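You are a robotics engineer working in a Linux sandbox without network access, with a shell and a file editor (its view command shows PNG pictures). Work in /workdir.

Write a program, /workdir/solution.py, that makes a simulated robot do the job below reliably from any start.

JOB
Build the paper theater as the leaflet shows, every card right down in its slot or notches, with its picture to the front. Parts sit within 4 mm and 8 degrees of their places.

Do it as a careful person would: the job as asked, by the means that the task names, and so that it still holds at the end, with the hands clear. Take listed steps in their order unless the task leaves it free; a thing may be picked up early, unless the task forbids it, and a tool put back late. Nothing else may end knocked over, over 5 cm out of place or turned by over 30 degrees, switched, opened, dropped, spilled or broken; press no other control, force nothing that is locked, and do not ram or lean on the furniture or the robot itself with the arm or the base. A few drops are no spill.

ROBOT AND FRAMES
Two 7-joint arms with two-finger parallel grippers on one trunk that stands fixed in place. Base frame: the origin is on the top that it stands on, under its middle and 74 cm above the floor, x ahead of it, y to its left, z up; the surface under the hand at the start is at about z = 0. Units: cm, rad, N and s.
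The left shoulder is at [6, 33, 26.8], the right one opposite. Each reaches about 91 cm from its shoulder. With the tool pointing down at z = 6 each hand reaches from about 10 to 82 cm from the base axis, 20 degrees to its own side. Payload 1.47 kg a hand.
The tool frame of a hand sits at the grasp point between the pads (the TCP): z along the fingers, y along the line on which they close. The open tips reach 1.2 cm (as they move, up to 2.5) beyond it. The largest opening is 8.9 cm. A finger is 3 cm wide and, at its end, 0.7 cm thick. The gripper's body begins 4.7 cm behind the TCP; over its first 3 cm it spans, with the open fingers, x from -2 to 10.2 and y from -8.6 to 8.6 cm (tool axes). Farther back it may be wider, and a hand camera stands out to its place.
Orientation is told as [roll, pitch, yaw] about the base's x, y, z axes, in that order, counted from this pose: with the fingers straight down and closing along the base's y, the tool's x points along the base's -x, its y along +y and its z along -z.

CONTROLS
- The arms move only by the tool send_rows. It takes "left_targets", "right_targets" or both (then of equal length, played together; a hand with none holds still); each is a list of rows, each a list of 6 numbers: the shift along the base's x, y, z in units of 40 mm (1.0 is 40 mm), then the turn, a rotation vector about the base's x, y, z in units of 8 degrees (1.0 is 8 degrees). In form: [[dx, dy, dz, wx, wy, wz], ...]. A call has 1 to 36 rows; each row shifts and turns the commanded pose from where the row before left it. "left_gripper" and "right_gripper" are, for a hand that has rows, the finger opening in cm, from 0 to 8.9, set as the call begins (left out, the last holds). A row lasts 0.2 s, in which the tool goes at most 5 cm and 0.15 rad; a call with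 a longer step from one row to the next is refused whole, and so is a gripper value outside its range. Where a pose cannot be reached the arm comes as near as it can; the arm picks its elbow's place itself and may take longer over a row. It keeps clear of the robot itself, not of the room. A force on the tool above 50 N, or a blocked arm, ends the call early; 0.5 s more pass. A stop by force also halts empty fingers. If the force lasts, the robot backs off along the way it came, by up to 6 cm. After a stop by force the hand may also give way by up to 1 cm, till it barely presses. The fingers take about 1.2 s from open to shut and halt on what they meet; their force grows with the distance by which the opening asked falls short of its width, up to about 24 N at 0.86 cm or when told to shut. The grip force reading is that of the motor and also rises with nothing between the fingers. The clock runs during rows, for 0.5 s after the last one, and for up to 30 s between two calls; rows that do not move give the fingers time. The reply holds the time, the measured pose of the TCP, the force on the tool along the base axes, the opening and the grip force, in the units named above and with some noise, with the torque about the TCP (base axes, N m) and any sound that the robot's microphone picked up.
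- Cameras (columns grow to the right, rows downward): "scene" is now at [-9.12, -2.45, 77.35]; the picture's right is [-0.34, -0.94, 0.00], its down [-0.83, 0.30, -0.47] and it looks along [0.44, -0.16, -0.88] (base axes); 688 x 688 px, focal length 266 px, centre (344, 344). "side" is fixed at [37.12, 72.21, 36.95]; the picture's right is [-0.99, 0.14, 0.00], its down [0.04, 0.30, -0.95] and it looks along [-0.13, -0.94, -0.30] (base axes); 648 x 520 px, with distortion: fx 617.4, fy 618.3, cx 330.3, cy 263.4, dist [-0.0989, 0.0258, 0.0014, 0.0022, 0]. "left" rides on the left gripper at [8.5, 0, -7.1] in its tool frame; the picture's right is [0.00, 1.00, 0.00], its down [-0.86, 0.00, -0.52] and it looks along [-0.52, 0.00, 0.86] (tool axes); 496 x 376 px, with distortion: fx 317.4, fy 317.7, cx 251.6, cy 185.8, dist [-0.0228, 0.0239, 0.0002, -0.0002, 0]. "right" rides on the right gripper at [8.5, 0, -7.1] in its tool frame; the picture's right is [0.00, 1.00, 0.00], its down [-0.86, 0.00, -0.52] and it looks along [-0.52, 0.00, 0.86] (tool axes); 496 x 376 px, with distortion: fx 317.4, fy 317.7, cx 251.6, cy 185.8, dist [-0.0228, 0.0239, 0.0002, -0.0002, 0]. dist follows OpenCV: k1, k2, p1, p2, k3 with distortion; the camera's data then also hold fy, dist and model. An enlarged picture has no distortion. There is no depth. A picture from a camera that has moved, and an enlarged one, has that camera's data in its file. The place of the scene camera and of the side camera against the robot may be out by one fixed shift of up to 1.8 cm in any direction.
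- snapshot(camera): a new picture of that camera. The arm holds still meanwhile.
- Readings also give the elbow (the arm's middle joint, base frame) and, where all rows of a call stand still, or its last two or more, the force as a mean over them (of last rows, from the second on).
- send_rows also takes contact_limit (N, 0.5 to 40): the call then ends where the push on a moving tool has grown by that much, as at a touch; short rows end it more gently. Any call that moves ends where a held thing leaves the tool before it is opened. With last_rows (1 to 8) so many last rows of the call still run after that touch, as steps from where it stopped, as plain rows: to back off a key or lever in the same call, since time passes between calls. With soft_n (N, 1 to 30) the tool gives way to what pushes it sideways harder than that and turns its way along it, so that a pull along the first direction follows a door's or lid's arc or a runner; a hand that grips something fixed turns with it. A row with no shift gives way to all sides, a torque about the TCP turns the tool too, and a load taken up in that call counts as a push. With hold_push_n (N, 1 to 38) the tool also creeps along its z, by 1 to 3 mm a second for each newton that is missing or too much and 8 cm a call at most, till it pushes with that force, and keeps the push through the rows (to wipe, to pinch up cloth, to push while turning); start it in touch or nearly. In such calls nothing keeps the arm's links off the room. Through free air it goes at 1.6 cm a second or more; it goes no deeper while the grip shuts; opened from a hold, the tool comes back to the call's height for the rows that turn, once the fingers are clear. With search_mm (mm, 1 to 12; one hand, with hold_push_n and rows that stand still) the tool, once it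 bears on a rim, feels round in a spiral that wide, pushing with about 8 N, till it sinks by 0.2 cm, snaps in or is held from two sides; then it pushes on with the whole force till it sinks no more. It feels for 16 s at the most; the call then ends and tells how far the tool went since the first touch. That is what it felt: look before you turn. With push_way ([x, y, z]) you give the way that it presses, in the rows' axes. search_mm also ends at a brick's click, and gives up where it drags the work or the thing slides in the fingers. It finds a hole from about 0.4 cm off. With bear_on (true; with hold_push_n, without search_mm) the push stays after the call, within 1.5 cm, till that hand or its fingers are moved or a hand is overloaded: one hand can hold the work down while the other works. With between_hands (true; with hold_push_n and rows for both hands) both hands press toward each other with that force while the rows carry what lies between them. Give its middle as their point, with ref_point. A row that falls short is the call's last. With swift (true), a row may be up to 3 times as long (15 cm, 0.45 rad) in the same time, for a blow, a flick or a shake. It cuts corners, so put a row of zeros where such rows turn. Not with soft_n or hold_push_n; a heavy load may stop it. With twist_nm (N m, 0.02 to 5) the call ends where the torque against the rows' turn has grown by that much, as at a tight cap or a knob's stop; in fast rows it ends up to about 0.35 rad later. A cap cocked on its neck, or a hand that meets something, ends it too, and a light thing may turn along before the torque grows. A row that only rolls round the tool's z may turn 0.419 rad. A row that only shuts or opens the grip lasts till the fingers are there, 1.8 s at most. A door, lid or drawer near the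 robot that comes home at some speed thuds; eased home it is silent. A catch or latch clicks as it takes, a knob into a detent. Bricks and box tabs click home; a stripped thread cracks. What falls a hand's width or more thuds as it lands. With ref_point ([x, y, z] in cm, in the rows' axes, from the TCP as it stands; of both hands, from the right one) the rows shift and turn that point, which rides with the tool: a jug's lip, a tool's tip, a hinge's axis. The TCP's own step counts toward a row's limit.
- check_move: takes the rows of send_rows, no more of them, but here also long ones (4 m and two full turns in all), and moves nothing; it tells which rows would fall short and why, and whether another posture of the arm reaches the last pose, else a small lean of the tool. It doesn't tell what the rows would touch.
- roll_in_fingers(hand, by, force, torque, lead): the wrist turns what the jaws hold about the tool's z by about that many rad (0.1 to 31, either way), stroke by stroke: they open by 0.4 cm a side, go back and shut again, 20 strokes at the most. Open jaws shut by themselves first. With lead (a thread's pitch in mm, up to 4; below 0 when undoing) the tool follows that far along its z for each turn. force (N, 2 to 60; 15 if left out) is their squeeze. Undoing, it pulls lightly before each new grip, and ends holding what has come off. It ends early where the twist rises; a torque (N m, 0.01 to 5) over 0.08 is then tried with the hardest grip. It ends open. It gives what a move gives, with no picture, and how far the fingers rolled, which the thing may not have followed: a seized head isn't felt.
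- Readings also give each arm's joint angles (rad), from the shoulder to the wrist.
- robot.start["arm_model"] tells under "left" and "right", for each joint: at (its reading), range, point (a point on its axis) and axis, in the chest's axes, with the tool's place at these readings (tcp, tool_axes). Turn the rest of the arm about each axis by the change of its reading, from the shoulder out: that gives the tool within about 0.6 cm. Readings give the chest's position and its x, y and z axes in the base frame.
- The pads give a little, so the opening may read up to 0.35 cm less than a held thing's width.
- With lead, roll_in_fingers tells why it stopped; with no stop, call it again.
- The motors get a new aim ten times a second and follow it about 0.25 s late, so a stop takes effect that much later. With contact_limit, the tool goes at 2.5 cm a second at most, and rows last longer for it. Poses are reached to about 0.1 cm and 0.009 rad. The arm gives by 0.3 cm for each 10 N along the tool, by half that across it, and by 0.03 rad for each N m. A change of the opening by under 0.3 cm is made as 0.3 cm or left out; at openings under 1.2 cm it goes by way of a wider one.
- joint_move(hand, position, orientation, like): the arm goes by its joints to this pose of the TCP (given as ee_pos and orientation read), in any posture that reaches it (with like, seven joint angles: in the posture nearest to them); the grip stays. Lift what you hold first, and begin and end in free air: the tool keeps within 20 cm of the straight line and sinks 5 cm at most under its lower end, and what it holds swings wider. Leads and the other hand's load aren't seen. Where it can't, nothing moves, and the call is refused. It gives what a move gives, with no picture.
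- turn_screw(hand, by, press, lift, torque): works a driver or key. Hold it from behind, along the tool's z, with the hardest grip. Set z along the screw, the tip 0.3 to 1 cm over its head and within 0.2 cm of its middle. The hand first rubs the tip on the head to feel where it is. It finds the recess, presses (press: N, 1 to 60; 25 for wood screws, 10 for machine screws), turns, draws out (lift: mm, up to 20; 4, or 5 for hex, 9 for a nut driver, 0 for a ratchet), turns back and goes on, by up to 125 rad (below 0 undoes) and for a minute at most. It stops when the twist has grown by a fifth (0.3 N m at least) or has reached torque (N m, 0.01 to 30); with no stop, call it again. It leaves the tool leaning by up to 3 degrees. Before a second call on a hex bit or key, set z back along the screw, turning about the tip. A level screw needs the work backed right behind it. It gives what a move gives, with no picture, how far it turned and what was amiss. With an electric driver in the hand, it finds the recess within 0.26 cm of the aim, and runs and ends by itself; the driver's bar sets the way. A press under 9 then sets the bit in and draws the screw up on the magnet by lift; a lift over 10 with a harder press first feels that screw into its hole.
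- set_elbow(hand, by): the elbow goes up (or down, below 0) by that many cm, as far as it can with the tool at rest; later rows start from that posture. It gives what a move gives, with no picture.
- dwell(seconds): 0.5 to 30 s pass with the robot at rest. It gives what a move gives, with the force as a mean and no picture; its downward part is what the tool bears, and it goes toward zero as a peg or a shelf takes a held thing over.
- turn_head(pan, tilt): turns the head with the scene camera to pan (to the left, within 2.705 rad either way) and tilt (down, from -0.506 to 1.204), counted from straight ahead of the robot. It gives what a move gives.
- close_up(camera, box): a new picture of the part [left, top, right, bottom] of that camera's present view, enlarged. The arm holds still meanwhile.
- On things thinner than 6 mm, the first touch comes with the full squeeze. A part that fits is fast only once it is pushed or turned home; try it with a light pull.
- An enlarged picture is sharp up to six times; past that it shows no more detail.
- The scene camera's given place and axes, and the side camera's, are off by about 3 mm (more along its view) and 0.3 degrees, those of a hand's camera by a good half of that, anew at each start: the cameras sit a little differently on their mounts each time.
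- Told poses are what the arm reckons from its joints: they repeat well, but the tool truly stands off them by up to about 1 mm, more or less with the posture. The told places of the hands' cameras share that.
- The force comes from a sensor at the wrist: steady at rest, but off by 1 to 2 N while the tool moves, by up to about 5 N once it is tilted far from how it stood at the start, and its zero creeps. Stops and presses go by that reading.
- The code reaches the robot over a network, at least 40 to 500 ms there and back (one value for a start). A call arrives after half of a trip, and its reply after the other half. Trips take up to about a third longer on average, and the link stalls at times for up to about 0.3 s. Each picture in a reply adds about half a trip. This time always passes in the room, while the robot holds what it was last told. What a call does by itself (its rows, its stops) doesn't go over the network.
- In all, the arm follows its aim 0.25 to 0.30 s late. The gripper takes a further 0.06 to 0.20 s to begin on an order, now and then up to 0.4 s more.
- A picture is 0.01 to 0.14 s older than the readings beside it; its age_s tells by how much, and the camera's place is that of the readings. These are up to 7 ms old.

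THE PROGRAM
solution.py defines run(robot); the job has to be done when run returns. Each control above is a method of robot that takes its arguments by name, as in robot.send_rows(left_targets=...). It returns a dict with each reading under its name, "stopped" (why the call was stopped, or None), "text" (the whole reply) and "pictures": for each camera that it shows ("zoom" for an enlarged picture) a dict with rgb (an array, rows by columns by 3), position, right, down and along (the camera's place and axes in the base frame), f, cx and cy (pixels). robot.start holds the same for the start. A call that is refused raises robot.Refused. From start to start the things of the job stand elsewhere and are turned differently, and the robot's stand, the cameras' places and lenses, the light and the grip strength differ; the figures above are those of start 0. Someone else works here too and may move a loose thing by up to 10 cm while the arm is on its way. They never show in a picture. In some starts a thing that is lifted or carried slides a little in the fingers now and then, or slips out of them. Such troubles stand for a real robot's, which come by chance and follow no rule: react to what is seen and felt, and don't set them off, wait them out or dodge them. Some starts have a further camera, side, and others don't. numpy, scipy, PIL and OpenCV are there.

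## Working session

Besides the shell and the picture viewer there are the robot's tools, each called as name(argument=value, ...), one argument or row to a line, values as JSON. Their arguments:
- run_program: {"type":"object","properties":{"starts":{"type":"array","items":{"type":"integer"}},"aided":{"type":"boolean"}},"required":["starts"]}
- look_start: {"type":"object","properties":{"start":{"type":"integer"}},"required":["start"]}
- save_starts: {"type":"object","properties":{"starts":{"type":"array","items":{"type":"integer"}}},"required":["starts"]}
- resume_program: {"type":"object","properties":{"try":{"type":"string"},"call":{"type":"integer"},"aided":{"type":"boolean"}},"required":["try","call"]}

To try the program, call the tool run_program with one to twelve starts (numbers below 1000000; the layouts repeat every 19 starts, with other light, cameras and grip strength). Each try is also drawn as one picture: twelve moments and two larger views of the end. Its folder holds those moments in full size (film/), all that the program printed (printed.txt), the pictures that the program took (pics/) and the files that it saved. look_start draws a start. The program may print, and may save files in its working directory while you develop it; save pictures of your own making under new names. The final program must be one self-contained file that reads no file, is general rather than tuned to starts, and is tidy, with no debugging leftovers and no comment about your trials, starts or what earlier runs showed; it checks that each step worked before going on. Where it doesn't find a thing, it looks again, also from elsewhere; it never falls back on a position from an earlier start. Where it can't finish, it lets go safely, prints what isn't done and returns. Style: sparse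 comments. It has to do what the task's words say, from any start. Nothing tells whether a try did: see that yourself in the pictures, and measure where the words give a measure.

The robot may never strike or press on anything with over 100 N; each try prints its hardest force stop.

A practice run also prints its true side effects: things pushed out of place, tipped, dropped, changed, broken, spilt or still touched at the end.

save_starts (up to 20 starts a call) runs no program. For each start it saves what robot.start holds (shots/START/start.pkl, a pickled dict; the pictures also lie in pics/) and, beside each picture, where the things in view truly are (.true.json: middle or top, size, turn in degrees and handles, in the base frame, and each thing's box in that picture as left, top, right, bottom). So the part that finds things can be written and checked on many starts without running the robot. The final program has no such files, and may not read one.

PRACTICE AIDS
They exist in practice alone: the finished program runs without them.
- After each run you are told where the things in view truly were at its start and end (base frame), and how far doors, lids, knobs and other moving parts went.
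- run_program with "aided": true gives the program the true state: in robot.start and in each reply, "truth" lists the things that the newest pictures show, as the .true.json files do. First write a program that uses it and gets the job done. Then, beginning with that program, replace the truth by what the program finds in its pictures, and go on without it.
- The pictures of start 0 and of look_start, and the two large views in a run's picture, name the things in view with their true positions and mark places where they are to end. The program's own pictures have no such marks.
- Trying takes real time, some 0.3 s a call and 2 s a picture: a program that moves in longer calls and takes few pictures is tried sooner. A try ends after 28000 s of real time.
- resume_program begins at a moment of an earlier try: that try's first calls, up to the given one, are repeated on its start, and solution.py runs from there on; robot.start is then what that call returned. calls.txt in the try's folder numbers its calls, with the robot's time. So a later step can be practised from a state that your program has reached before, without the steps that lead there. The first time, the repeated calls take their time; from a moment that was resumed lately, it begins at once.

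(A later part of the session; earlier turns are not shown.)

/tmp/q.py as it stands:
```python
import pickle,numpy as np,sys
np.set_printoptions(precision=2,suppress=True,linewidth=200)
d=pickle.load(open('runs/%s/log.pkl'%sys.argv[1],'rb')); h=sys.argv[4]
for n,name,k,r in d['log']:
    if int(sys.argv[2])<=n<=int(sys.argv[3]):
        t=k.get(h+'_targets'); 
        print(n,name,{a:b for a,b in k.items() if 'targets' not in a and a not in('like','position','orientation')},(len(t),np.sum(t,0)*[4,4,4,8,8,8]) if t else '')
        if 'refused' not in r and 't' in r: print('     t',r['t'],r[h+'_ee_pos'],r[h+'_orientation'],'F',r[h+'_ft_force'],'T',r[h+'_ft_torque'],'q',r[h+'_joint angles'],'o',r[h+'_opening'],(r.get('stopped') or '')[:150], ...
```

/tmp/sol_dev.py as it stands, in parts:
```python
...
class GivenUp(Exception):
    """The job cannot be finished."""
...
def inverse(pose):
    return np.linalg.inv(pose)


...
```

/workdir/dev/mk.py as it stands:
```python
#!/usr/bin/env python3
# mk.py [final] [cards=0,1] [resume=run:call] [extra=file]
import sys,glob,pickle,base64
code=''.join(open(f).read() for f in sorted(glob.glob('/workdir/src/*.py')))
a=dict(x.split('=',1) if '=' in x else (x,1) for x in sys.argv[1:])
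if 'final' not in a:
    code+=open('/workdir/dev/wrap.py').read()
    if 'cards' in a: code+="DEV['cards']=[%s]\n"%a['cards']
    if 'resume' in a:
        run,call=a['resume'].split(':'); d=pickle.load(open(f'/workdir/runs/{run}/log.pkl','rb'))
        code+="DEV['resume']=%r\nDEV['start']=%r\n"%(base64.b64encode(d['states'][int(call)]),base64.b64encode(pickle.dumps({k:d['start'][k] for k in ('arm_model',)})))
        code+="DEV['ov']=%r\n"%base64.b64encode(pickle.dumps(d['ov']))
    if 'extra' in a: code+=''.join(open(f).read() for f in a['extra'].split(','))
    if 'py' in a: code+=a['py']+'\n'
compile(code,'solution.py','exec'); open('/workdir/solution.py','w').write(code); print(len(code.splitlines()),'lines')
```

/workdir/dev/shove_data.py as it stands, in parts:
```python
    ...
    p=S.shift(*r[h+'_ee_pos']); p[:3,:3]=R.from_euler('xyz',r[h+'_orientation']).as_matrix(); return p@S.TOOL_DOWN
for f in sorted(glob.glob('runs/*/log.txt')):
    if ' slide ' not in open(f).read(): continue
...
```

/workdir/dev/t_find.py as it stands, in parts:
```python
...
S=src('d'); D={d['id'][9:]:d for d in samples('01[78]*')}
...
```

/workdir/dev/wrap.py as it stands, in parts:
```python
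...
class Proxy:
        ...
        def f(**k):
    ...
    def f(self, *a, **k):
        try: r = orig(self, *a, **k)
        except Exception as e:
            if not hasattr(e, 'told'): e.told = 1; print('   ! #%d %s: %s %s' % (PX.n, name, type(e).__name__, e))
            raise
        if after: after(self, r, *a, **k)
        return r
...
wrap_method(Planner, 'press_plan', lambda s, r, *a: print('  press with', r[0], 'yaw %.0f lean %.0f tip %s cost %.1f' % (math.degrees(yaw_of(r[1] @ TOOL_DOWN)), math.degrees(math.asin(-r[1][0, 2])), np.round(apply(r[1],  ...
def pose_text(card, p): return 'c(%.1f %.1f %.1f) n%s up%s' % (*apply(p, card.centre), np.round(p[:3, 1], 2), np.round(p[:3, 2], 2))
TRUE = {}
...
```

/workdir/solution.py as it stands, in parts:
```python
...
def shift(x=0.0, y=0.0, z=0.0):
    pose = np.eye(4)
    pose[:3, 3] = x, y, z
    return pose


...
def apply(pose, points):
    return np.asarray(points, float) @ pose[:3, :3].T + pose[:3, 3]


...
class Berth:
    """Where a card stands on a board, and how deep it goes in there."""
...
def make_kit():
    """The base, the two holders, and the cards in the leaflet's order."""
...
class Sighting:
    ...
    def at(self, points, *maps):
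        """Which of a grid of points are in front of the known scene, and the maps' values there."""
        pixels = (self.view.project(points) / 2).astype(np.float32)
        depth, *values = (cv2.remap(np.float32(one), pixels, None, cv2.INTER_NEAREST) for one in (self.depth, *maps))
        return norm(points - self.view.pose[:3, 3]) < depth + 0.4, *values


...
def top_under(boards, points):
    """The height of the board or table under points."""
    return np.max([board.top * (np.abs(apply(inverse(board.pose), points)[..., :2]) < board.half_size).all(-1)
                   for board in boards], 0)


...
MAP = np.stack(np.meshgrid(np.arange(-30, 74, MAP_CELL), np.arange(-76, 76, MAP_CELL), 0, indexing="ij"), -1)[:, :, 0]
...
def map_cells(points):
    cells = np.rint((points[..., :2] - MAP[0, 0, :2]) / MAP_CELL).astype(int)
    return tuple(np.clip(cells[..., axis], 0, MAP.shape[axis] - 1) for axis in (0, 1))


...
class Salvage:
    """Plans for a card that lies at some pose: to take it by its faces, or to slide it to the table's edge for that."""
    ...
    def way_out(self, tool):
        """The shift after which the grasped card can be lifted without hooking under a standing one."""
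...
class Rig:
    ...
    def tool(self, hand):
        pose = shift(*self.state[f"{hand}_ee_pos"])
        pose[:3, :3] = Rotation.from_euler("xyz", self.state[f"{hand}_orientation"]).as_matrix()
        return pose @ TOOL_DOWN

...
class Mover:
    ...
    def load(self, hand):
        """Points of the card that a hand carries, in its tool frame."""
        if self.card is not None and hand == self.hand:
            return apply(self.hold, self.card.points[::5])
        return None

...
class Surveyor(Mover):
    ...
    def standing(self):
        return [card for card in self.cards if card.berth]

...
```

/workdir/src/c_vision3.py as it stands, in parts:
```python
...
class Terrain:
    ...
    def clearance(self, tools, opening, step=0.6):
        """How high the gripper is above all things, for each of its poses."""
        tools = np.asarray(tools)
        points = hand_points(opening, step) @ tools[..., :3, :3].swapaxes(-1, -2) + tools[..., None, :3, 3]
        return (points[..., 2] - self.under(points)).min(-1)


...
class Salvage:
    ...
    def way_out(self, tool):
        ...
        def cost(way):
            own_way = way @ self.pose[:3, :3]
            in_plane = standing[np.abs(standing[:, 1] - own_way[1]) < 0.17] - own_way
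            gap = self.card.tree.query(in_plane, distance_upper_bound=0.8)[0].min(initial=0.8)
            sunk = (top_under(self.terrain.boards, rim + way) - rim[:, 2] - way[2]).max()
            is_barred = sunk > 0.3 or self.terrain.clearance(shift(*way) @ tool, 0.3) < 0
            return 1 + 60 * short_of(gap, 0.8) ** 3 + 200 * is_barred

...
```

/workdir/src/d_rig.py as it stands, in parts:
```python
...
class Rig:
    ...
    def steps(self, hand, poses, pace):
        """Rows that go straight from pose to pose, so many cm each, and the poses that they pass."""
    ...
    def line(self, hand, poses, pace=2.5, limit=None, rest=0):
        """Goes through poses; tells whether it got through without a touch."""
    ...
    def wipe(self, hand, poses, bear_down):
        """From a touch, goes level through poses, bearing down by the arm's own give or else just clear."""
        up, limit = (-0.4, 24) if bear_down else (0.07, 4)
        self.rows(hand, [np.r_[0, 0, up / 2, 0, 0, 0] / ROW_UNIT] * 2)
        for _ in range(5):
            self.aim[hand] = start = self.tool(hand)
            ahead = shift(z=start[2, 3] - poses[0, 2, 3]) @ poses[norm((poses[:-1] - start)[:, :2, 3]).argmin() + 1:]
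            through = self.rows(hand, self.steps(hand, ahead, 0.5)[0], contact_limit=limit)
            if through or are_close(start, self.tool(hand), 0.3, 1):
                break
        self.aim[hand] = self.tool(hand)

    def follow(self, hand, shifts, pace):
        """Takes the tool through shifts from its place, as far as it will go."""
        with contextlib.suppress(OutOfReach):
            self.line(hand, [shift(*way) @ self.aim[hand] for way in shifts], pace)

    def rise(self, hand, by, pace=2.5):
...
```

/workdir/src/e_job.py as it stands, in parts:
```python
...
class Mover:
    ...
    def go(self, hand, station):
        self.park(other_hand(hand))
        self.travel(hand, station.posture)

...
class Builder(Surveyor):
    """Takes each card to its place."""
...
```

```bash
cd /workdir && export OMP_NUM_THREADS=1 && sed -n 1,30p dev/t_find.py | cut -c1-200; grep -n "FITS.append(('verdict'" dev/wrap.py | sed 's/.*FITS/FITS/'; python3 dev/mk.py final && cat > dev/t_out.py <<'E'
import sys,pickle,time,numpy as np,importlib.util
np.set_printoptions(precision=2,suppress=True,linewidth=200)
sp=importlib.util.spec_from_file_location('S','/workdir/solution.py'); S=importlib.util.module_from_spec(sp); sp.loader.exec_module(S)
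def brief(w):
    d=np.diff(w,axis=0); k=[0]+[i+1 for i in range(len(d)-1) if np.abs(d[i]-d[i+1]).max()>1e-6]
    return ' '.join('(%.1f %.1f %.1f)'%tuple(w[i]) for i in k[1:])
class T(S.Terrain):
    def __init__(self,boards,cards):
        self.boards=boards; self.edge=-15; self.standing=np.vstack([S.apply(c.berth.pose,c.fine) for c in cards])
        tops=np.zeros(S.MAP.shape[:2],np.float32); np.maximum.at(tops,S.map_cells(self.standing),self.standing[:,2]+0.1)
        self.heights=np.max([S.top_under(boards,S.MAP),S.cv2.dilate(tops,np.ones((3,3)))],0).astype(np.float32)
        self.heights[S.MAP[...,0]<self.edge+.25]=-70
import glob,re
for run in sys.argv[1:]:
    try: d=pickle.load(open(run+'/log.pkl','rb')); txt=open(run+'/log.txt').read()
    except Exception: continue
    calls={n:(name,k,r) for n,name,k,r in d['log']}
    vs=[f for f in d['fits'] if f[0]=='verdict']; vn=[int(x) for x in re.findall(r'#(\d+) verdict',txt)]
    for m in re.finditer(r'>> recover ([a-z ]+) #(\d+)[^>=]*?  grasp (left|right)[^\n]*\n[^>=]*?#(\d+) shut True',txt.replace('->','--')):
        name,n0,hand,n1=m[1],int(m[2]),m[3],int(m[4]); st=pickle.loads(d['states'][n0])
        base,H,C=S.make_kit(); B=[base,*H]
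        for b,k in zip(B,('base','sky','arch')): b.pose=st['boards'][k]
        for c,(s,home,fk) in zip(C,st['cards']): c.berth=None if s is None else (c.seats+c.rests)[s] if isinstance(s,int) else S.Berth(B[s[0]],s[1],s[2])
        card=[c for c in C if c.name==name][0]; v=[f for f,n in zip(vs,vn) if n0<=n<=n1][-1]
        pose=[x for x in (v[2:] if not isinstance(v[-1],tuple) else v[-1]) if isinstance(x,np.ndarray) and x.shape==(4,4)][0]
        r=calls[n1][2]; tool=S.shift(*r[hand+'_ee_pos']); tool[:3,:3]=S.Rotation.from_euler('xyz',r[hand+'_orientation']).as_matrix(); tool=tool@S.TOOL_DOWN
        ter=T(B,[c for c in C if c.berth]); 
        if tool[2,3]<1 and abs(tool[2,2])<0.3: ter.heights[S.MAP[...,0]<tool[0,3]+3]=-70
        t=time.time(); w=S.Salvage(None,card,pose,ter,[]).way_out(tool)
        print(run[5:],n1,name,'c',S.apply(pose,card.centre),'n',pose[:3,1],'%.1fs'%(time.time()-t),brief(w))
E
python3 dev/t_out.py runs/066_*
```

```text
import sys,time; sys.path.insert(0,'/workdir/dev')
from ds import *
S=src('d'); D={d['id'][9:]:d for d in samples('01[78]*')}
keys=[k for k in sys.argv[2:]] or [k for k in D if k not in('4:0','27:5','31:4')]
part=sys.argv[1]
if part in '01': keys=keys[int(part)::2]
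def sightings(d,use):
    base,H,C,card=world(S,d); P=S.Planner(d['start'],base,C); boards=[base,*H]
    sph=np.vstack([S.MAST_SPHERES]+[P.arms[h].spheres(d['joints'][h][None])[0][:3] for h in S.HANDS])+(0,0,0,1)
    out=[]; import types,os
    REF=pickle.load(open('/workdir/dev/ref.pkl','rb')) if os.path.exists('/workdir/dev/ref.pkl') else {}
    run,i=d['id'][9:].split(':')
    for j in range(int(i)):
        k='%s:%d'%(run,j)
        if k in REF:
            for c in C:
                if c.name==D[k]['card']: c.berth=types.SimpleNamespace(pose=REF[k])
    for v in d['views'][1:]:
        if v.get('k',-1) not in use: continue
        s2=sph if 'k' in v else np.vstack([sph]+[P.arms[h].spheres(d['joints'][h][None])[0]+(0,0,0,1.5) for h in S.HANDS])
        out.append(S.Sighting(view(S,v),boards,[k for k in C if k.berth],s2,d['at']))
    return card,boards,out
def overview(d):
    import types
    k=d['id'][9:].split(':')[0]+':0'; d=D[k]; base,H,C,card=world(S,d); P=S.Planner(d['start'],base,C)
    card.berth=types.SimpleNamespace(pose=pickle.load(open('/workdir/dev/ref.pkl','rb'))[k])
    sph=np.vstack([S.MAST_SPHERES]+[P.arms[h].spheres(d['joints'][h][None])[0] for h in S.HANDS])+(0,0,0,1)
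    return S.Sighting(view(S,d['views'][0]),[base,*H],[k for k in C if k.berth],sph,np.array([25,0,0]))
if __name__=='__main__':
  res={}; ALL={}
FITS.append(('verdict', PX.npic, self.card.name, r, [s.view.pose for s in self.sightings])); return r
2572 linesTraceback (most recent call last):
  File "/workdir/dev/t_out.py", line 25, in <module>
    pose=[x for x in (v[2:] if not isinstance(v[-1],tuple) else v[-1]) if isinstance(x,np.ndarray) and x.shape==(4,4)][0]
         ~~~~~~~~~~~~~~~~~~~~~~~~~~~~~~~~~~~~~~~~~~~~~~~~~~~~~~~~~~~~~~~~~~~~~~~~~~~~~~~~~~~~~~~~~~~~~~~~~~~~~~~~~~~~~^^^
IndexError: list index out of range
```

```bash
cd /workdir && export OMP_NUM_THREADS=1 && sed -i 's/^        pose=\[x for x.*/        pose=v[3][0]/' dev/t_out.py && (python3 dev/t_out.py runs/066_* runs/064_* 2>&1 | cut -c1-260)
```

```text
066_start115 83 night sky c [31.89 12.7   5.13] n [-0.06  0.26 -0.96] 1.9s (0.0 0.0 14.3)
066_start115 255 night sky c [-0.28 15.    0.15] n [-0. -0. -1.] 2.0s (0.0 0.0 14.3)
066_start115 620 right rail c [ -2.05 -12.2   -0.02] n [-0.01  0.01  1.  ] 1.7s (0.0 0.0 14.3)
066_start116 846 left rail c [ 0.09 16.8   0.08] n [-0.    0.01  1.  ] 1.7s (0.0 0.0 14.3)
066_start117 304 fence c [ -3.72 -15.62   0.15] n [-0.  0.  1.] 2.2s (0.0 0.0 14.3)
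066_start117 603 left rail c [-0.35 15.91  0.15] n [-0.  0. -1.] 1.8s (0.0 0.0 14.3)
066_start118 554 fence c [-12.37 -15.64   0.15] n [0. 0. 1.] 2.1s (0.0 0.0 14.3)
066_start118 656 fence c [-13.72 -15.63   0.15] n [ 0. -0. -1.] 1.8s (0.0 0.0 14.3)
066_start118 828 moon hanger c [12.99 -7.67 11.8 ] n [-1.    0.03  0.01] 2.5s (0.0 0.7 0.7) (0.0 1.0 0.7) (0.0 1.4 0.3) (0.0 1.4 0.0) (0.0 1.7 -0.3) (0.0 1.7 -3.5) (0.0 1.4 -3.8) (0.0 1.4 -4.5) (0.0 1.0 -4.9) (0.0 0.0 -4.9) (-0.0 -0.3 -5.2) (-0.2 -8.4 -5.2) (-
066_start118 998 moon hanger c [-12.4  -50.87   0.15] n [0. 0. 1.] 1.7s (0.0 0.0 14.3)
066_start119 304 stage arch c [27.02 20.01  3.8 ] n [ 0.29  0.22 -0.93] 2.2s (0.3 -0.4 0.0) (0.5 -0.6 0.7) (0.5 -0.6 14.3)
066_start119 413 left rail c [40.51 -2.76 15.51] n [-0.83  0.37 -0.42] 2.0s (0.0 0.0 14.3)
066_start120 218 hill c [  2.39 -16.52  -0.01] n [0.   0.02 1.  ] 1.8s (0.0 0.0 14.3)
066_start120 488 right rail c [ 22.14 -26.15   3.8 ] n [-1.    0.07  0.  ] 1.8s (0.0 0.0 14.3)
064_start106 162 cottage c [40.9  19.36  4.51] n [ 0.75  0.22 -0.62] 1.8s (0.0 0.0 14.3)
064_start108 418 pine tree c [-2.18 18.04  0.15] n [0. 0. 1.] 1.7s (0.0 0.0 14.3)
064_start113 565 hedgehog c [ -3.12 -14.68   0.15] n [ 0. -0. -1.] 1.8s (0.0 0.0 14.3)
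```

```bash
cd /workdir && export OMP_NUM_THREADS=1 && python3 - <<'E'
s=open('/workdir/dev/t_out.py').read()
s=s.replace("st=pickle.loads(d['states'][n0])","st=pickle.loads(d['states'][n0]) if n0 in d['states'] else None\n        if st is None or not [1 for n in vn if n0<=n<=n1] or len(vs)!=len(vn): continue")
open('/workdir/dev/t_out.py','w').write(s)
E
(python3 dev/t_out.py runs/0[23]* > /tmp/o1.txt 2>&1 &  python3 dev/t_out.py runs/0[45]* runs/06[0-3]* > /tmp/o2.txt 2>&1; wait); cat /tmp/o1.txt /tmp/o2.txt | wc -l;  cat /tmp/o1.txt /tmp/o2.txt | grep -v 's (0.0 0.0 14.3)$' | cut -c1-300; grep -n "" runs/066_start118/calls.txt | sed -n 798,806p
```

```text
51
041_start62 145 fence c [ -1.79 -15.8    0.51] n [ 0.02 -0.03  1.  ] 2.2s (-0.0 -0.0 0.3) (-0.0 -0.0 14.3)
044_start73 551 cloud hanger c [25.89 -5.96  9.08] n [ 0.45 -0.88 -0.11] 1.9s (0.3 0.2 0.0) (0.3 0.2 0.7) (0.6 0.3 1.0) (0.6 0.3 1.8) (0.9 0.5 2.1) (0.9 0.5 14.3)
045_start73 1770 cloud hanger c [25.53 -5.78  9.02] n [ 0.6  -0.8  -0.02] 1.9s (-0.3 -0.2 0.3) (-0.3 -0.2 1.4) (0.0 0.0 1.8) (0.0 0.0 2.1) (0.6 0.4 2.8) (0.6 0.4 5.6) (-1.4 -1.1 8.0) (-1.4 -1.1 14.3)
798:798 2331.7 s close_up
799:799 2333.5 s joint_move
800:800 2335.0 s send_rows
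801:801 2336.4 s send_rows
802:802 2338.1 s send_rows
803:803 2340.6 s joint_move
804:804 2342.9 s joint_move
805:805 2343.2 s close_up
806:806 2344.6 s close_up
```

```bash
cd /workdir && python3 dev/mk.py resume=066_start118:811 && tail -c 200 solution.py | head -c 100
```

```text
2765 lines
fGSzeJ4b956SYxCKycvzMzMzMzM/8//Knx0k1ikL+BlUOLbOf7P5zEILByaJE/lHSUYowFcmlnaHSUaAZoCUsAhZRoC4eUUpQoSw
```

resume_program(
  try="066_start118",
  call=802,
  aided=true,
)

```text
start 118: the program ran to its end; ended at 3189 s after 308 calls; force stops 1, the hardest at 70 N; side effects: none; picture: runs/067_start118/film.png
truly, at the start (base frame, cm): theater base middle [14.4, 0.3, 1.1], turned 89.0 degrees; night sky card middle [33.4, -24.6, 7.5], turned -79.0 degrees; hill card middle [31.1, 26.6, 4.3], turned -104.0 degrees; pine tree card middle [27.1, -31.1, 5.2], turned -79.0 degrees; cottage card middle [23.1, 24.6, 4.4], turned -104.0 degrees; hedgehog card middle [25.3, -21.7, 3.2], turned -79.0 degrees; toadstool card middle [25.4, 33.3, 3.6], turned -104.0 degrees; fence card middle [19.1, -27.3, 2.4], turned -79.0 degrees; stage arch middle [34.8, 25.7, 7.5], turned -104.0 degrees; notched rail middle [20.6, 29.3, 2.2], turned -104.0 degrees; notched rail middle [22.6, -26.6, 2.2], turned -79.0 degrees; moon hanger middle [29.7, -25.3, 4.0], turned -79.0 degrees; cloud hanger middle [27.6, 27.5, 3.3], turned -104.0 degrees; leaflet middle [53.6, 6.8, 13.3], turned -93.0 degrees; black dauber middle [35.3, 48.5, 3.9], turned -105.0 degrees; pink dauber middle [35.3, 55.5, 3.9], turned -65.0 degrees
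truly, at the end (base frame, cm): theater base middle [14.5, 0.5, 1.1], turned 90.0 degrees; night sky card middle [8.6, 0.4, 7.7], turned 90.0 degrees; hill card middle [10.9, 0.5, 4.5], turned 90.0 degrees; pine tree card middle [13.2, -4.1, 5.3], turned 90.0 degrees; cottage card middle [13.3, 3.9, 4.6], turned 90.0 degrees; hedgehog card middle [15.7, -0.8, 3.4], turned 90.0 degrees; toadstool card middle [15.7, 6.0, 3.8], turned 90.0 degrees; fence card middle [42.5, -14.7, 0.2], turned 119.0 degrees; stage arch middle [20.6, -1.3, 8.5], turned 90.0 degrees; notched rail middle [15.5, -8.1, 16.7], turned 179.0 degrees; notched rail middle [14.8, 8.0, 14.1], turned 175.0 degrees; moon hanger middle [5.2, -15.8, 0.2], turned -91.0 degrees; cloud hanger middle [27.6, 27.5, 3.3], turned -104.0 degrees; spray top middle [21.3, 62.5, 1.7], turned 90.0 degrees; dauber cap middle [14.3, 62.5, 1.0], turned 90.0 degrees; spritz bottle middle [28.3, 55.5, 4.0], turned -90.0 degrees
Not finished, because the theater base was not found. Not in TRUTH bad=6: night -0.10 -0.10 0.00 y0 t2 | hill -0.00 -0.00 END t3189 calls 308 pics 64 cpu 118
```

```bash
cd /workdir; grep -v "picture " runs/067_start118/log.txt | cut -c1-230 | head -70; ls runs/067_start118/pics | grep -v json | sort -n | tr '\n' ' '
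```

```text
>> recover moon hanger #0 t0
  #12 verdict n3 r1.11 l0.40 c(13.8 -7.9 11.8) n[-1.   -0.02 -0.  ] up[-0.01  0.5  -0.87] mid [13.8 -8.5 13.3] T[13.7, -8.5, 13.1] y-89 t150
  grasp right c23.3 lean -150 tip(3.0 2.3) pitch 0 z[ 0. -0. -1.] -> None
  slide None
  #17 shut True 0.29 [0.4, -0.3, -0.3]
   SHORT #19 row 12 (row 12: joint 4, 7 at its end (1 is at the shoulder); short by 0.5 cm and 0.0 rad)
  #25 show q0.97 d [0.087 0.169] -0.40° raw [-0.04 -0.1 ]
  #31 laid down [23.989 -3.989  0.   ]
>> recover moon hanger #31 t2442
   ! #45 find: NotFound the theater base was not found
  #56 verdict n3 r1.33 l0.42 c(26.0 -4.2 0.2) n[ 0. -0.  1.] up[-0.99 -0.1   0.  ] mid [27.6 -3.8  0.2] T[27.5, -3.8, 0.2] y-84 t90
  no grasp
  slide right c8.7 n56 press lean 25 edge -15.12 turn -0 to c(33.4 -49.1 0.2) n[ 0. -0.  1.] up[-0.99 -0.1   0.  ]
    #61 line STOP z3.13 err [-0.64  0.   -1.42] [ 2.  5. -3.] F [0.2, -0.3, 0.8] 0.0 6
    #66 wiped err [ 0.26 -0.03  0.03] [ 1. -6. -3.] F [4.0, 1.3, 7.7]
>> recover moon hanger #68 t2563
   ! #81 find: NotFound the theater base was not found
  #91 verdict n3 r1.27 l0.53 c(34.4 -47.0 0.2) n[-0. -0.  1.] up[-1.    0.05 -0.  ] mid [ 36.  -46.8   0.2] T[36.0, -46.8, 0.2] y-93 t90
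  no grasp
  slide right c4.3 n9 shove lean 0 edge -15.12 turn 29 to c(31.5 -47.7 0.2) n[ 0. -0.  1.] up[-0.9  -0.45 -0.  ]
    #96 line STOP z2.45 err [ 0.02  0.09 -1.5 ] [ 5. -0. -4.] F [0.5, -0.6, 0.1] 0.0 6
    #98 wiped err [0.03 0.04 0.07] [-2. -1. -4.] F [0.6, -0.3, -0.4]
>> recover moon hanger #100 t2647
   ! #113 find: NotFound the theater base was not found
  #123 verdict n3 r1.31 l0.57 c(31.7 -47.5 0.2) n[ 0. -0.  1.] up[-0.87 -0.49  0.  ] mid [ 33.  -46.5   0.2] T[33.0, -46.6, 0.2] y-61 t90
  no grasp
  slide right c3.3 n9 shove lean 0 edge -15.12 turn 15 to c(28.7 -47.9 0.2) n[ 0. -0.  1.] up[-0.72 -0.69  0.  ]
    #128 line STOP z2.44 err [ 0.02 -0.02 -1.49] [-3.  3.  4.] F [1.0, -0.5, -0.3] 0.0 6
    #130 wiped err [ 0.02 -0.03  0.07] [ 5. -1. -2.] F [0.8, -0.4, -0.6]
>> recover moon hanger #132 t2729
   ! #145 find: NotFound the theater base was not found
  #155 verdict n3 r1.27 l0.60 c(29.4 -48.3 0.2) n[ 0. -0.  1.] up[-0.64 -0.77 -0.  ] mid [ 30.3 -46.9   0.2] T[30.3, -47.0, 0.2] y-40 t90
  no grasp
  slide right c10.2 n40 press lean 25 edge -15.12 turn -0 to c(-9.0 -45.5 0.2) n[ 0. -0.  1.] up[-0.64 -0.77 -0.  ]
    #160 line STOP z3.15 err [ 0.65 -0.04 -1.44] [ 4. -2.  0.] F [0.4, -0.5, 0.4] 0.0 6
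    #165 wiped err [ 0.2  -0.16  0.01] [-8. -9.  1.] F [5.2, -2.5, 12.8]
>> recover moon hanger #167 t2838
   ! #180 find: NotFound the theater base was not found
  #184 verdict n1 r1.50 l0.59 c(-8.8 -45.9 0.2) n[-0.  0.  1.] up[-0.64 -0.77  0.  ] mid [ -8.  -44.5   0.2] T[-8.0, -44.2, 0.2] y-40 t90
  #185 verdict n1 r1.50 l0.59 c(-8.8 -45.9 0.2) n[-0.  0.  1.] up[-0.64 -0.77  0.  ] mid [ -8.  -44.5   0.2] T[-8.0, -44.2, 0.2] y-40 t90
  #186 verdict n1 r1.50 l0.59 c(-8.8 -45.9 0.2) n[-0.  0.  1.] up[-0.64 -0.77  0.  ] mid [ -8.  -44.5   0.2] T[-8.0, -44.2, 0.2] y-40 t90
  #187 verdict n1 r1.50 l0.59 c(-8.8 -45.9 0.2) n[-0.  0.  1.] up[-0.64 -0.77  0.  ] mid [ -8.  -44.5   0.2] T[-8.0, -44.2, 0.2] y-40 t90
  grasp right c15.5 lean -45 tip(-7.5 5.9) pitch 0 z[1.  0.1 0. ] -> holder of the night sky
  #193 shut True 0.29 [0.3, 0.2, -0.9]
  #201 show q0.92 d [-0.186 -0.352] -0.22° raw [-0.4  -0.09]
  #204 look (26.17 -26.22 -79.52°) q1.00 n290 reach 0 d(0.28 0.02 -0.46°)
  #206 look (26.16 -26.24 -79.48°) q0.94 n328 reach 0 d(0.02 -0.01 0.04°)
    #207 line ok   z0.32 err [-0.01 -0.06  0.12] [ 0. -8.  1.] F [0.1, -0.3, 2.6] 0.32 8
  fed -0.18
== moon hanger #210 t2976 right cost 0.5 lean -0 u 0.0
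  #213 look (26.19 -26.25 -79.54°) q0.97 n293 reach 0 d(0.02 0.03 -0.06°)
  #215 look (26.20 -26.28 -79.53°) q0.86 n247 reach 0 d(0.03 0.01 0.01°)
  #217 shut True 0.25 [0.5, -0.1, -0.5]
  #222 show q0.95 d [0.112 0.005] 0.53° raw [0.14 0.3 ]
   ! #225 look: Moved the theater base is not where it was
  #228 found theater base (15.21 -0.21 89.68°)
  #232 show q0.97 d [0.12  0.008] 0.44° raw [0.15 0.29]
   ! #235 look: Moved the theater base is not where it was
   ! #247 find: NotFound the theater base was not found
   ! #259 find: NotFound the theater base was not found
   ! #271 find: NotFound the theater base was not found
   ! #283 find: NotFound the theater base was not found
   ! #295 find: NotFound the theater base was not found
Not finished, because the theater base was not found. Not in place: moon hanger, cloud hanger.
  #304 laid down [  4.018 -15.976   0.   ]
TRUTH bad=6: night -0.10 -0.10 0.00 y0 t2 | hill -0.00 -0.00 0.05 y0 t0 | pine 0.00 0.10 -0.05 y0 t1 | cottage 0.00 -0.00 0.05 y0 t0 | hedgehog -0.10 0.00 -0.00 y0 t0 | toadstool -0.10 0.00 -0.04 y0 t0 | BAD fence -15.20 -24.40 -2
END t3189 calls 308 pics 64 cpu 118
873_zoom.png 874_zoom.png 879_right.png 882_right.png 896_zoom.png 905_zoom.png 906_zoom.png 910_left.png 916_right.png 919_zoom.png 924_right.png 927_right.png 942_zoom.png 943_zoom.png 947_left.png 953_right.png 956_zoom.png 960_right.png 963_right.png 975_zoom.png 976_zoom.png 980_left.png 986_right.png 989_zoom.png 993_right.png 996_right.png 1007_zoom.png 1008_zoom.png 1012_left.png 1018_right.png 1021_zoom.png 1025_right.png 1028_right.png 1043_zoom.png 1044_zoom.png 1048_left.png 1054_right.png 1057_zoom.png 1076_zoom.png 1079_right.png 1081_right.png 1088_right.png 1090_right.png 1097_zoom.png 1100_right.png 1103_zoom.png 1107_zoom.png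 1110_right.png 1113_zoom.png 1116_right.png 1122_left.png 1125_zoom.png 1128_right.png 1134_left.png 1137_zoom.png 1140_right.png 1147_left.png 1150_zoom.png 1153_right.png 1159_left.png 1162_zoom.png 1165_right.png 1171_left.png 1184_zoom.png 
```

```bash
cd /workdir && grep -H "passed its limit" runs/*/log.txt runs/*/printed.txt 2>/dev/null | sed 's/(the readings.*//; s/the force on the tool passed its limit//' | cut -c1-150; echo; grep -c "wiped" runs/*/log.txt | awk -F: '{s+=$2} END {print s, "wipes"}'; grep -h "  slide \(left\|right\)" runs/0[4-6]*/log.txt | awk '{print $5,$6,$7}' | sort | uniq -c; python3 /tmp/q.py 067_start118 17 21 right | cut -c1-300
```

```text
runs/026_start13/log.txt:   STOP #188 send_rows stopped in row 17 (left hand):  at 52 N 
runs/026_start6/log.txt:   STOP #137 send_rows stopped in row 36 (right hand):  at 50 N 
runs/027_start6/log.txt:   STOP #50 send_rows stopped in row 4 (right hand):  at 50 N 
runs/028_start6/log.txt:   STOP #161 send_rows stopped in row 12 (right hand):  at 75 N 
runs/038_start62/log.txt:   STOP #378 send_rows stopped in row 8 (right hand):  at 50 N 
runs/038_start62/log.txt:   STOP #445 send_rows stopped in row 2 (right hand):  at 50 N 
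runs/038_start62/log.txt:   STOP #491 send_rows stopped in row 10 (right hand):  at 50 N 
runs/038_start63/log.txt:   STOP #729 joint_move stopped (right hand):  at 50 N 
runs/039_start69/log.txt:   STOP #570 send_rows stopped in row 3 (right hand):  at 51 N 
runs/041_start62/log.txt:   STOP #117 send_rows stopped in row 13 (right hand):  at 59 N 
runs/064_start108/log.txt:   STOP #394 send_rows stopped in row 13 (left hand):  at 50 N 
runs/066_start118/log.txt:   STOP #404 send_rows stopped in row 10 (right hand):  at 50 N 
runs/017_start4/printed.txt:   STOP #423 joint_move stopped (right hand):  at 71 N 
runs/017_start4/printed.txt:   STOP #424 joint_move stopped (right hand):  at 73 N 

353 wipes
     44 press lean 0
     53 press lean 25
     71 shove lean 0
     56 shove lean 25
17 send_rows {'right_gripper': 0} (3, array([0., 0., 0., 0., 0., 0.]))
     t 2393.3 [13.89, -11.7, 15.33] [0.0, 0.009, 1.59] F [0.4, -0.3, -0.3] T [0.04, 0.04, -0.01] q [0.759, -0.92, 0.468, 2.911, 0.401, 1.134, 2.428] o 0.29  []
18 send_rows {} (36, array([ 0.05, -2.45, -5.6 ,  0.  ,  0.  ,  0.  ]))
     t 2401.4 [13.95, -13.92, 10.04] [-0.005, -0.004, 1.592] F [0.7, 2.7, 4.2] T [0.09, 0.0, -0.01] q [0.799, -0.923, 0.51, 3.081, 0.487, 0.972, 2.386] o 0.29  []
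19 send_rows {} (36, array([ 0.15, -7.35,  5.25,  0.  ,  0.  ,  0.  ]))
     t 2405.4 [14.17, -17.75, 10.0] [0.0, 0.0, 1.59] F [-0.6, 2.3, 4.1] T [0.09, 0.06, -0.02] q [1.499, -1.227, -0.607, 3.157, -0.613, 1.213, 3.06] o 0.29  [('right hand out of reach, approached as far as the arm can', 'row 12 (row 12: joint 4, 7 at its end (1 is at the shoulder); short by 0.5 cm an
20 send_rows {} (36, array([ 0. ,  0. , 12.6,  0. ,  0. ,  0. ]))
     t 2414.3 [14.1, -17.91, 22.38] [-0.002, 0.007, 1.592] F [0.2, 0.0, -0.4] T [0.0, 0.01, -0.01] q [1.264, -1.196, -0.124, 2.85, -0.12, 1.489, 2.779] o 0.29  []
21 send_rows {} (7, array([0. , 0. , 2.1, 0. , 0. , 0. ]))
     t 2416.6 [14.09, -17.84, 24.43] [-0.002, 0.007, 1.592] F [-0.1, 0.2, -0.6] T [-0.04, -0.04, -0.01] q [1.208, -1.171, -0.077, 2.787, -0.075, 1.531, 2.731] o 0.29  []
```

```bash
cd /workdir && export OMP_NUM_THREADS=1 && python3 - <<'E'
import sys
sys.path.insert(0,'dev'); from ed import *
sub('c_vision3.py','+ 200 * is_barred','+ 1e4 * is_barred')
E
python3 dev/mk.py final; cat >> dev/t_out.py <<'E'
        if len(sys.argv)==2:
            for way in w[::3]:
                p=S.shift(*way)@pose; gs=[(card.tree.query(S.apply(S.inverse(p)@c.berth.pose,c.fine))[0].min().round(2),c.name) for c in C if c.berth]
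                print(way,sorted(gs)[:2],'low %.2f'%S.apply(p,card.points)[:,2].min(),'hand %.2f'%ter.clearance(S.shift(*way)@tool,0.3))
E
python3 dev/t_out.py runs/067_start118 | cut -c1-330 | sed 's/np.float64//g'; for a in "039_start69 568 571" "041_start62 115 118"; do python3 /tmp/q.py $a right | cut -c1-260; done; grep -B4 "passed its" runs/039_start69/log.txt runs/041_start62/log.txt | grep "slide" | cut -c1-200
```

```text
2572 lines
067_start118 17 moon hanger c [13.79 -7.93 11.77] n [-1.   -0.02 -0.  ] 2.4s (-0.0 0.3 0.3) (-0.0 1.0 0.3) (-0.0 1.7 -0.3) (-0.0 1.7 -3.8) (-0.0 0.7 -4.9) (-0.0 0.3 -4.9) (0.0 -0.3 -5.6) (0.1 -7.3 -5.6) (0.2 -9.4 -3.5) (0.2 -9.4 -3.1) (0.2 -9.8 -2.8) (0.2 -9.8 14.3)
[0. 0. 0.] [((0.28), 'left rail'), ((1.63), 'pine tree')] low 5.48 hand 6.12
[-0.02  1.05  0.35] [((0.56), 'left rail'), ((1.41), 'pine tree')] low 5.83 hand 5.27
[-0.04  1.75 -0.7 ] [((0.42), 'pine tree'), ((1.03), 'left rail')] low 4.78 hand 3.19
[-0.04  1.75 -1.75] [((0.4), 'pine tree'), ((0.8), 'left rail')] low 3.73 hand 2.14
[-0.04  1.75 -2.8 ] [((0.38), 'pine tree'), ((0.8), 'left rail')] low 2.68 hand 1.09
[-0.04  1.75 -3.85] [((0.37), 'pine tree'), ((0.8), 'left rail')] low 1.63 hand 0.04
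[-0.01  0.7  -4.9 ] [((0.21), 'left rail'), ((0.37), 'pine tree')] low 0.58 hand 0.23
[ 0.01 -0.35 -5.6 ] [((0.35), 'left rail'), ((0.36), 'pine tree')] low -0.12 hand 0.52
[ 0.03 -1.4  -5.6 ] [((0.37), 'pine tree'), ((1.18), 'left rail')] low -0.12 hand 1.80
[ 0.05 -2.45 -5.6 ] [((0.38), 'pine tree'), ((1.81), 'left rail')] low -0.12 hand 7.19
[ 0.07 -3.5  -5.6 ] [((0.38), 'pine tree'), ((2.67), 'left rail')] low -0.12 hand 7.19
[ 0.09 -4.55 -5.6 ] [((0.39), 'pine tree'), ((2.87), 'hill')] low -0.12 hand 7.19
[ 0.11 -5.6  -5.6 ] [((0.4), 'pine tree'), ((2.69), 'left rail')] low -0.12 hand 6.30
[ 0.13 -6.65 -5.6 ] [((0.77), 'pine tree'), ((2.12), 'left rail')] low -0.12 hand 6.29
[ 0.16 -7.7  -5.25] [((1.33), 'left rail'), ((1.78), 'pine tree')] low 0.23 hand 6.64
[ 0.18 -8.75 -4.2 ] [((0.73), 'left rail'), ((3.17), 'pine tree')] low 1.28 hand 8.59
[ 0.19 -9.45 -3.15] [((0.81), 'left rail'), ((4.26), 'pine tree')] low 2.33 hand 9.64
[ 0.2 -9.8 -2.1] [((0.86), 'left rail'), ((5.13), 'pine tree')] low 3.38 hand 10.69
[ 0.2  -9.8  -1.05] [((0.85), 'left rail'), ((5.3), 'night sky')] low 4.43 hand 11.74
[ 0.2 -9.8  0. ] [((0.85), 'left rail'), ((5.31), 'night sky')] low 5.48 hand 12.79
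[ 0.2  -9.8   1.05] [((0.85), 'left rail'), ((5.39), 'night sky')] low 6.53 hand 13.84
[ 0.2 -9.8  2.1] [((1.4), 'left rail'), ((5.61), 'night sky')] low 7.58 hand 14.89
[ 0.2  -9.8   3.15] [((2.29), 'left rail'), ((5.96), 'night sky')] low 8.63 hand 15.94
[ 0.2 -9.8  4.2] [((3.2), 'left rail'), ((6.42), 'night sky')] low 9.68 hand 16.99
[ 0.2  -9.8   5.25] [((4.11), 'left rail'), ((6.98), 'night sky')] low 10.73 hand 18.04
[ 0.2 -9.8  6.3] [((5.02), 'left rail'), ((7.6), 'night sky')] low 11.78 hand 19.09
[ 0.2  -9.8   7.35] [((5.93), 'left rail'), ((8.27), 'night sky')] low 12.83 hand 20.14
[ 0.2 -9.8  8.4] [((6.84), 'left rail'), ((8.99), 'night sky')] low 13.88 hand 21.19
[ 0.2  -9.8   9.45] [((7.75), 'left rail'), ((9.74), 'night sky')] low 14.93 hand 22.24
[ 0.2 -9.8 10.5] [((8.66), 'left rail'), ((10.51), 'night sky')] low 15.98 hand 23.29
[ 0.2  -9.8  11.55] [((9.57), 'left rail'), ((11.31), 'night sky')] low 17.03 hand 24.34
[ 0.2 -9.8 12.6] [((10.48), 'left rail'), ((12.12), 'night sky')] low 18.08 hand 25.39
[ 0.2  -9.8  13.65] [((11.39), 'left rail'), ((12.94), 'night sky')] low 19.13 hand 26.44
[ 0.2  -9.8  14.35] [((12.0), 'left rail'), ((13.5), 'night sky')] low 19.83 hand 27.14
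067_start118 193 moon hanger c [ -8.82 -45.86   0.15] n [-0.  0.  1.] 1.7s (0.0 0.0 14.3)
[0. 0. 0.] [((35.14), 'night sky'), ((36.85), 'hill')] low 0.15 hand 64.75
[0.   0.   1.05] [((35.09), 'night sky'), ((36.8), 'hill')] low 1.20 hand 65.80
[0.  0.  2.1] [((35.08), 'night sky'), ((36.79), 'hill')] low 2.25 hand 66.85
[0.   0.   3.15] [((35.08), 'night sky'), ((36.79), 'hill')] low 3.30 hand 67.90
[0.  0.  4.2] [((35.08), 'night sky'), ((36.62), 'left rail')] low 4.35 hand 68.95
[0.   0.   5.25] [((35.08), 'night sky'), ((36.4), 'left rail')] low 5.40 hand 70.00
[0.  0.  6.3] [((35.08), 'night sky'), ((36.21), 'left rail')] low 6.45 hand 71.05
[0.   0.   7.35] [((35.08), 'night sky'), ((36.05), 'left rail')] low 7.50 hand 72.10
[0.  0.  8.4] [((35.08), 'night sky'), ((35.92), 'left rail')] low 8.55 hand 73.15
[0.   0.   9.45] [((35.08), 'night sky'), ((35.82), 'left rail')] low 9.60 hand 74.20
[ 0.   0.  10.5] [((35.08), 'night sky'), ((35.75), 'left rail')] low 10.65 hand 75.25
[ 0.    0.   11.55] [((35.08), 'night sky'), ((35.71), 'left rail')] low 11.70 hand 76.30
[ 0.   0.  12.6] [((35.08), 'night sky'), ((35.7), 'left rail')] low 12.75 hand 77.35
[ 0.    0.   13.65] [((35.08), 'night sky'), ((35.7), 'left rail')] low 13.80 hand 78.40
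[ 0.    0.   14.35] [((35.08), 'night sky'), ((35.7), 'left rail')] low 14.50 hand 79.10
568 send_rows {'contact_limit': 6} (18, array([ 0.01,  0.02, -3.5 ,  0.11, -0.11,  0.23]))
     t 1453.3 [21.38, -15.0, 2.73] [0.0, 0.004, 1.028] F [0.5, 0.7, 1.1] T [-0.06, 0.1, 0.01] q [1.859, -0.712, -1.321, 2.972, -1.141, 0.77, -2.55] o 0.0 stopped in row 13 (right hand): the force on the tool changed by as much as was asked; the commanded pose 
569 send_rows {} (2, array([ 0. ,  0. , -0.4,  0. ,  0. ,  0. ]))
     t 1454.4 [21.38, -14.99, 2.7] [0.0, 0.004, 1.028] F [-2.5, -4.3, 15.7] T [-0.13, 0.08, 0.0] q [1.861, -0.709, -1.323, 2.971, -1.141, 0.768, -2.55] o 0.0  []
570 send_rows {'contact_limit': 24} (36, array([-15.44,   2.9 ,   0.  ,   0.11,  -0.11,   0.11]))
     t 1455.6 [21.2, -14.72, 2.73] [-0.002, 0.002, 1.025] F [0.0, -0.1, 1.9] T [-0.07, 0.07, 0.01] q [1.874, -0.702, -1.318, 2.971, -1.138, 0.763, -2.534] o 0.0 stopped in row 3 (right hand): the force on the tool passed its limit at 51 N (the readings are fro
571 send_rows {} (5, array([0., 0., 2., 0., 0., 0.]))
     t 1457.3 [21.18, -14.67, 4.76] [-0.002, 0.0, 1.026] F [-0.1, 0.6, 0.5] T [-0.07, 0.03, 0.01] q [1.799, -0.796, -1.199, 2.972, -1.061, 0.869, -2.573] o 0.0  []
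115 send_rows {'contact_limit': 5} (36, array([  0.  ,   0.  , -17.65,   0.  ,   0.  ,   0.  ]))
     t 2116.9 [-4.75, -10.31, 4.86] [0.001, 0.0, -0.873] F [-1.2, 0.5, 0.2] T [-0.03, -0.19, 0.01] q [2.639, -0.461, -0.798, 2.983, -0.621, 0.583, 0.166] o 0.0  []
116 send_rows {'contact_limit': 5} (2, array([ 0. ,  0. , -0.4,  0. ,  0. ,  0. ]))
     t 2118.2 [-4.74, -10.3, 4.46] [0.001, 0.0, -0.873] F [-1.3, 0.4, 0.6] T [-0.03, -0.21, 0.01] q [2.644, -0.436, -0.806, 2.985, -0.62, 0.557, 0.164] o 0.0  []
117 send_rows {'contact_limit': 6} (18, array([-0.03,  0.05, -3.51,  0.  ,  0.  ,  0.  ]))
     t 2121.5 [-4.76, -10.26, 2.46] [0.001, -0.002, -0.873] F [-1.2, 0.4, 0.5] T [-0.03, -0.2, 0.0] q [2.717, -0.312, -0.888, 2.986, -0.618, 0.429, 0.159] o 0.0 stopped in row 13 (right hand): the force on the tool passed its limit at 59 N (the readings are fr
118 send_rows {} (2, array([0. , 0. , 0.1, 0. , 0. , 0. ]))
     t 2122.7 [-4.79, -10.25, 2.55] [0.001, 0.0, -0.873] F [-1.2, 0.3, 0.6] T [-0.01, -0.18, 0.02] q [2.712, -0.319, -0.885, 2.988, -0.621, 0.433, 0.162] o 0.0  []
runs/039_start69/log.txt-  slide right c8.5 n26 o0.0 lean 0 edge -10.21 to c(-5.2 -16.4 0.2) n[-0. -0.  1.] up[-0.85  0.52 -0.  ]
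runs/041_start62/log.txt-  slide right c10.7 n9 shove lean 0 edge -5.20 turn 52 to c(-1.9 -17.2 0.2) n[0. 0. 1.] up[-0.56  0.83  0.  ]
```

```bash
cd /workdir && export OMP_NUM_THREADS=1 && python3 - <<'E'
import sys
sys.path.insert(0,'dev'); from ed import *
sub('c_vision3.py','''            gap = self.card.tree.query(in_plane, distance_upper_bound=0.8)[0].min(initial=0.8)
            sunk = (top_under(self.terrain.boards, rim + way) - rim[:, 2] - way[2]).max()
            is_barred = sunk > 0.3 or self.terrain.clearance(shift(*way) @ tool, 0.3) < 0
''','''            height = (rim[:, 2] + way[2] - top_under(self.terrain.boards, rim + way)).min()
            gap = self.card.tree.query(in_plane, distance_upper_bound=0.8)[0].min(initial=height + 0.3)
            is_barred = min(gap, self.terrain.clearance(shift(*way) @ tool, 0.3)) < 0
''')
sub('d_rig.py','''        """Takes the tool through shifts from its place, as far as it will go."""
        with contextlib.suppress(OutOfReach):
            self.line(hand, [shift(*way) @ self.aim[hand] for way in shifts], pace)
''','''        """Takes the tool through shifts from its place, stretch by stretch, as near as it will go."""
        poses = [shift(*way) @ self.aim[hand] for way in shifts]
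        for first in range(0, len(poses), 8):
            with contextlib.suppress(OutOfReach):
                self.line(hand, poses[first:first + 8], pace)
''')
sub('d_rig.py','self.steps(hand, ahead, 0.5)[0]','self.steps(hand, ahead, 0.3)[0]')
E
python3 dev/mk.py final && python3 dev/t_out.py runs/067_start118 runs/066_start119 runs/044_start73 | cut -c1-300
cat > /tmp/stop.py <<'E'

_ld = Builder.lay_down
def lay_down(self):
    _ld(self); raise GivenUp('test over')
Builder.lay_down = lay_down
E
python3 dev/mk.py resume=066_start118:811 extra=/tmp/stop.py
```

```text
2574 lines
067_start118 17 moon hanger c [13.79 -7.93 11.77] n [-1.   -0.02 -0.  ] 3.8s (-0.0 0.3 0.3) (-0.0 1.0 0.3) (-0.0 1.7 -0.3) (-0.0 1.7 -3.8) (-0.0 0.7 -4.9) (-0.0 0.3 -4.9) (0.0 0.0 -5.2) (0.0 -1.0 -5.2) (0.0 -1.4 -4.9) (0.2 -8.0 -4.9) (0.2 -9.4 -3.5) (0.2 -9.4 -3.1) (0.2 -9.8 -2.8) (0.2 -9.8 14.3)
067_start118 193 moon hanger c [ -8.82 -45.86   0.15] n [-0.  0.  1.] 3.7s (0.0 0.0 14.3)
066_start119 304 stage arch c [27.02 20.01  3.8 ] n [ 0.29  0.22 -0.93] 2.4s (0.3 -0.4 0.0) (0.5 -0.6 0.7) (0.5 -0.6 14.3)
066_start119 413 left rail c [40.51 -2.76 15.51] n [-0.83  0.37 -0.42] 2.4s (0.0 0.0 14.3)
044_start73 462 moon hanger c [ -2.75 -16.39   0.15] n [0. 0. 1.] 2.2s (0.0 0.0 14.3)
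044_start73 551 cloud hanger c [25.89 -5.96  9.08] n [ 0.45 -0.88 -0.11] 2.4s (0.3 0.2 0.3) (0.3 0.2 0.7) (0.6 0.3 1.0) (0.6 0.3 1.8) (0.9 0.5 2.1) (0.9 0.5 14.3)
2772 lines
```

resume_program(
  try="066_start118",
  call=802,
  aided=true,
)

```text
start 118: the program ran to its end; ended at 2453 s after 46 calls; force stops 0; side effects: none; picture: runs/068_start118/film.png
truly, at the start (base frame, cm): theater base middle [14.4, 0.3, 1.1], turned 89.0 degrees; night sky card middle [33.4, -24.6, 7.5], turned -79.0 degrees; hill card middle [31.1, 26.6, 4.3], turned -104.0 degrees; pine tree card middle [27.1, -31.1, 5.2], turned -79.0 degrees; cottage card middle [23.1, 24.6, 4.4], turned -104.0 degrees; hedgehog card middle [25.3, -21.7, 3.2], turned -79.0 degrees; toadstool card middle [25.4, 33.3, 3.6], turned -104.0 degrees; fence card middle [19.1, -27.3, 2.4], turned -79.0 degrees; stage arch middle [34.8, 25.7, 7.5], turned -104.0 degrees; notched rail middle [20.6, 29.3, 2.2], turned -104.0 degrees; notched rail middle [22.6, -26.6, 2.2], turned -79.0 degrees; moon hanger middle [29.7, -25.3, 4.0], turned -79.0 degrees; cloud hanger middle [27.6, 27.5, 3.3], turned -104.0 degrees; leaflet middle [53.6, 6.8, 13.3], turned -93.0 degrees; black dauber middle [35.3, 48.5, 3.9], turned -105.0 degrees; pink dauber middle [35.3, 55.5, 3.9], turned -65.0 degrees
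truly, at the end (base frame, cm): theater base middle [14.5, 0.5, 1.1], turned 90.0 degrees; night sky card middle [8.5, 0.4, 7.7], turned 90.0 degrees; hill card middle [10.9, 0.5, 4.5], turned 90.0 degrees; pine tree card middle [13.2, -4.1, 5.3], turned 90.0 degrees; cottage card middle [13.3, 3.9, 4.6], turned 90.0 degrees; hedgehog card middle [15.7, -0.8, 3.4], turned 90.0 degrees; toadstool card middle [15.7, 6.0, 3.8], turned 90.0 degrees; fence card middle [36.4, -9.1, 0.2], turned 40.0 degrees; stage arch middle [20.5, 0.4, 7.7], turned 90.0 degrees; notched rail middle [14.5, -7.5, 14.2], turned -180.0 degrees; notched rail middle [14.5, 8.4, 14.2], turned -180.0 degrees; moon hanger middle [27.5, -3.5, 0.2], turned -83.0 degrees; cloud hanger middle [27.6, 27.5, 3.3], turned -104.0 degrees; spray top middle [21.3, 62.5, 1.7], turned 90.0 degrees; dauber cap middle [14.3, 62.5, 1.0], turned 90.0 degrees; spritz bottle middle [28.3, 55.5, 4.0], turned -90.0 degrees
Not finished, because test over. Not in place: moon hanger, TRUTH bad=3: night -0.13 -0.00 0.00 y0 t0 | hill -0.02 -0.00 END t2453 calls 46 pics 6 cpu 15
```

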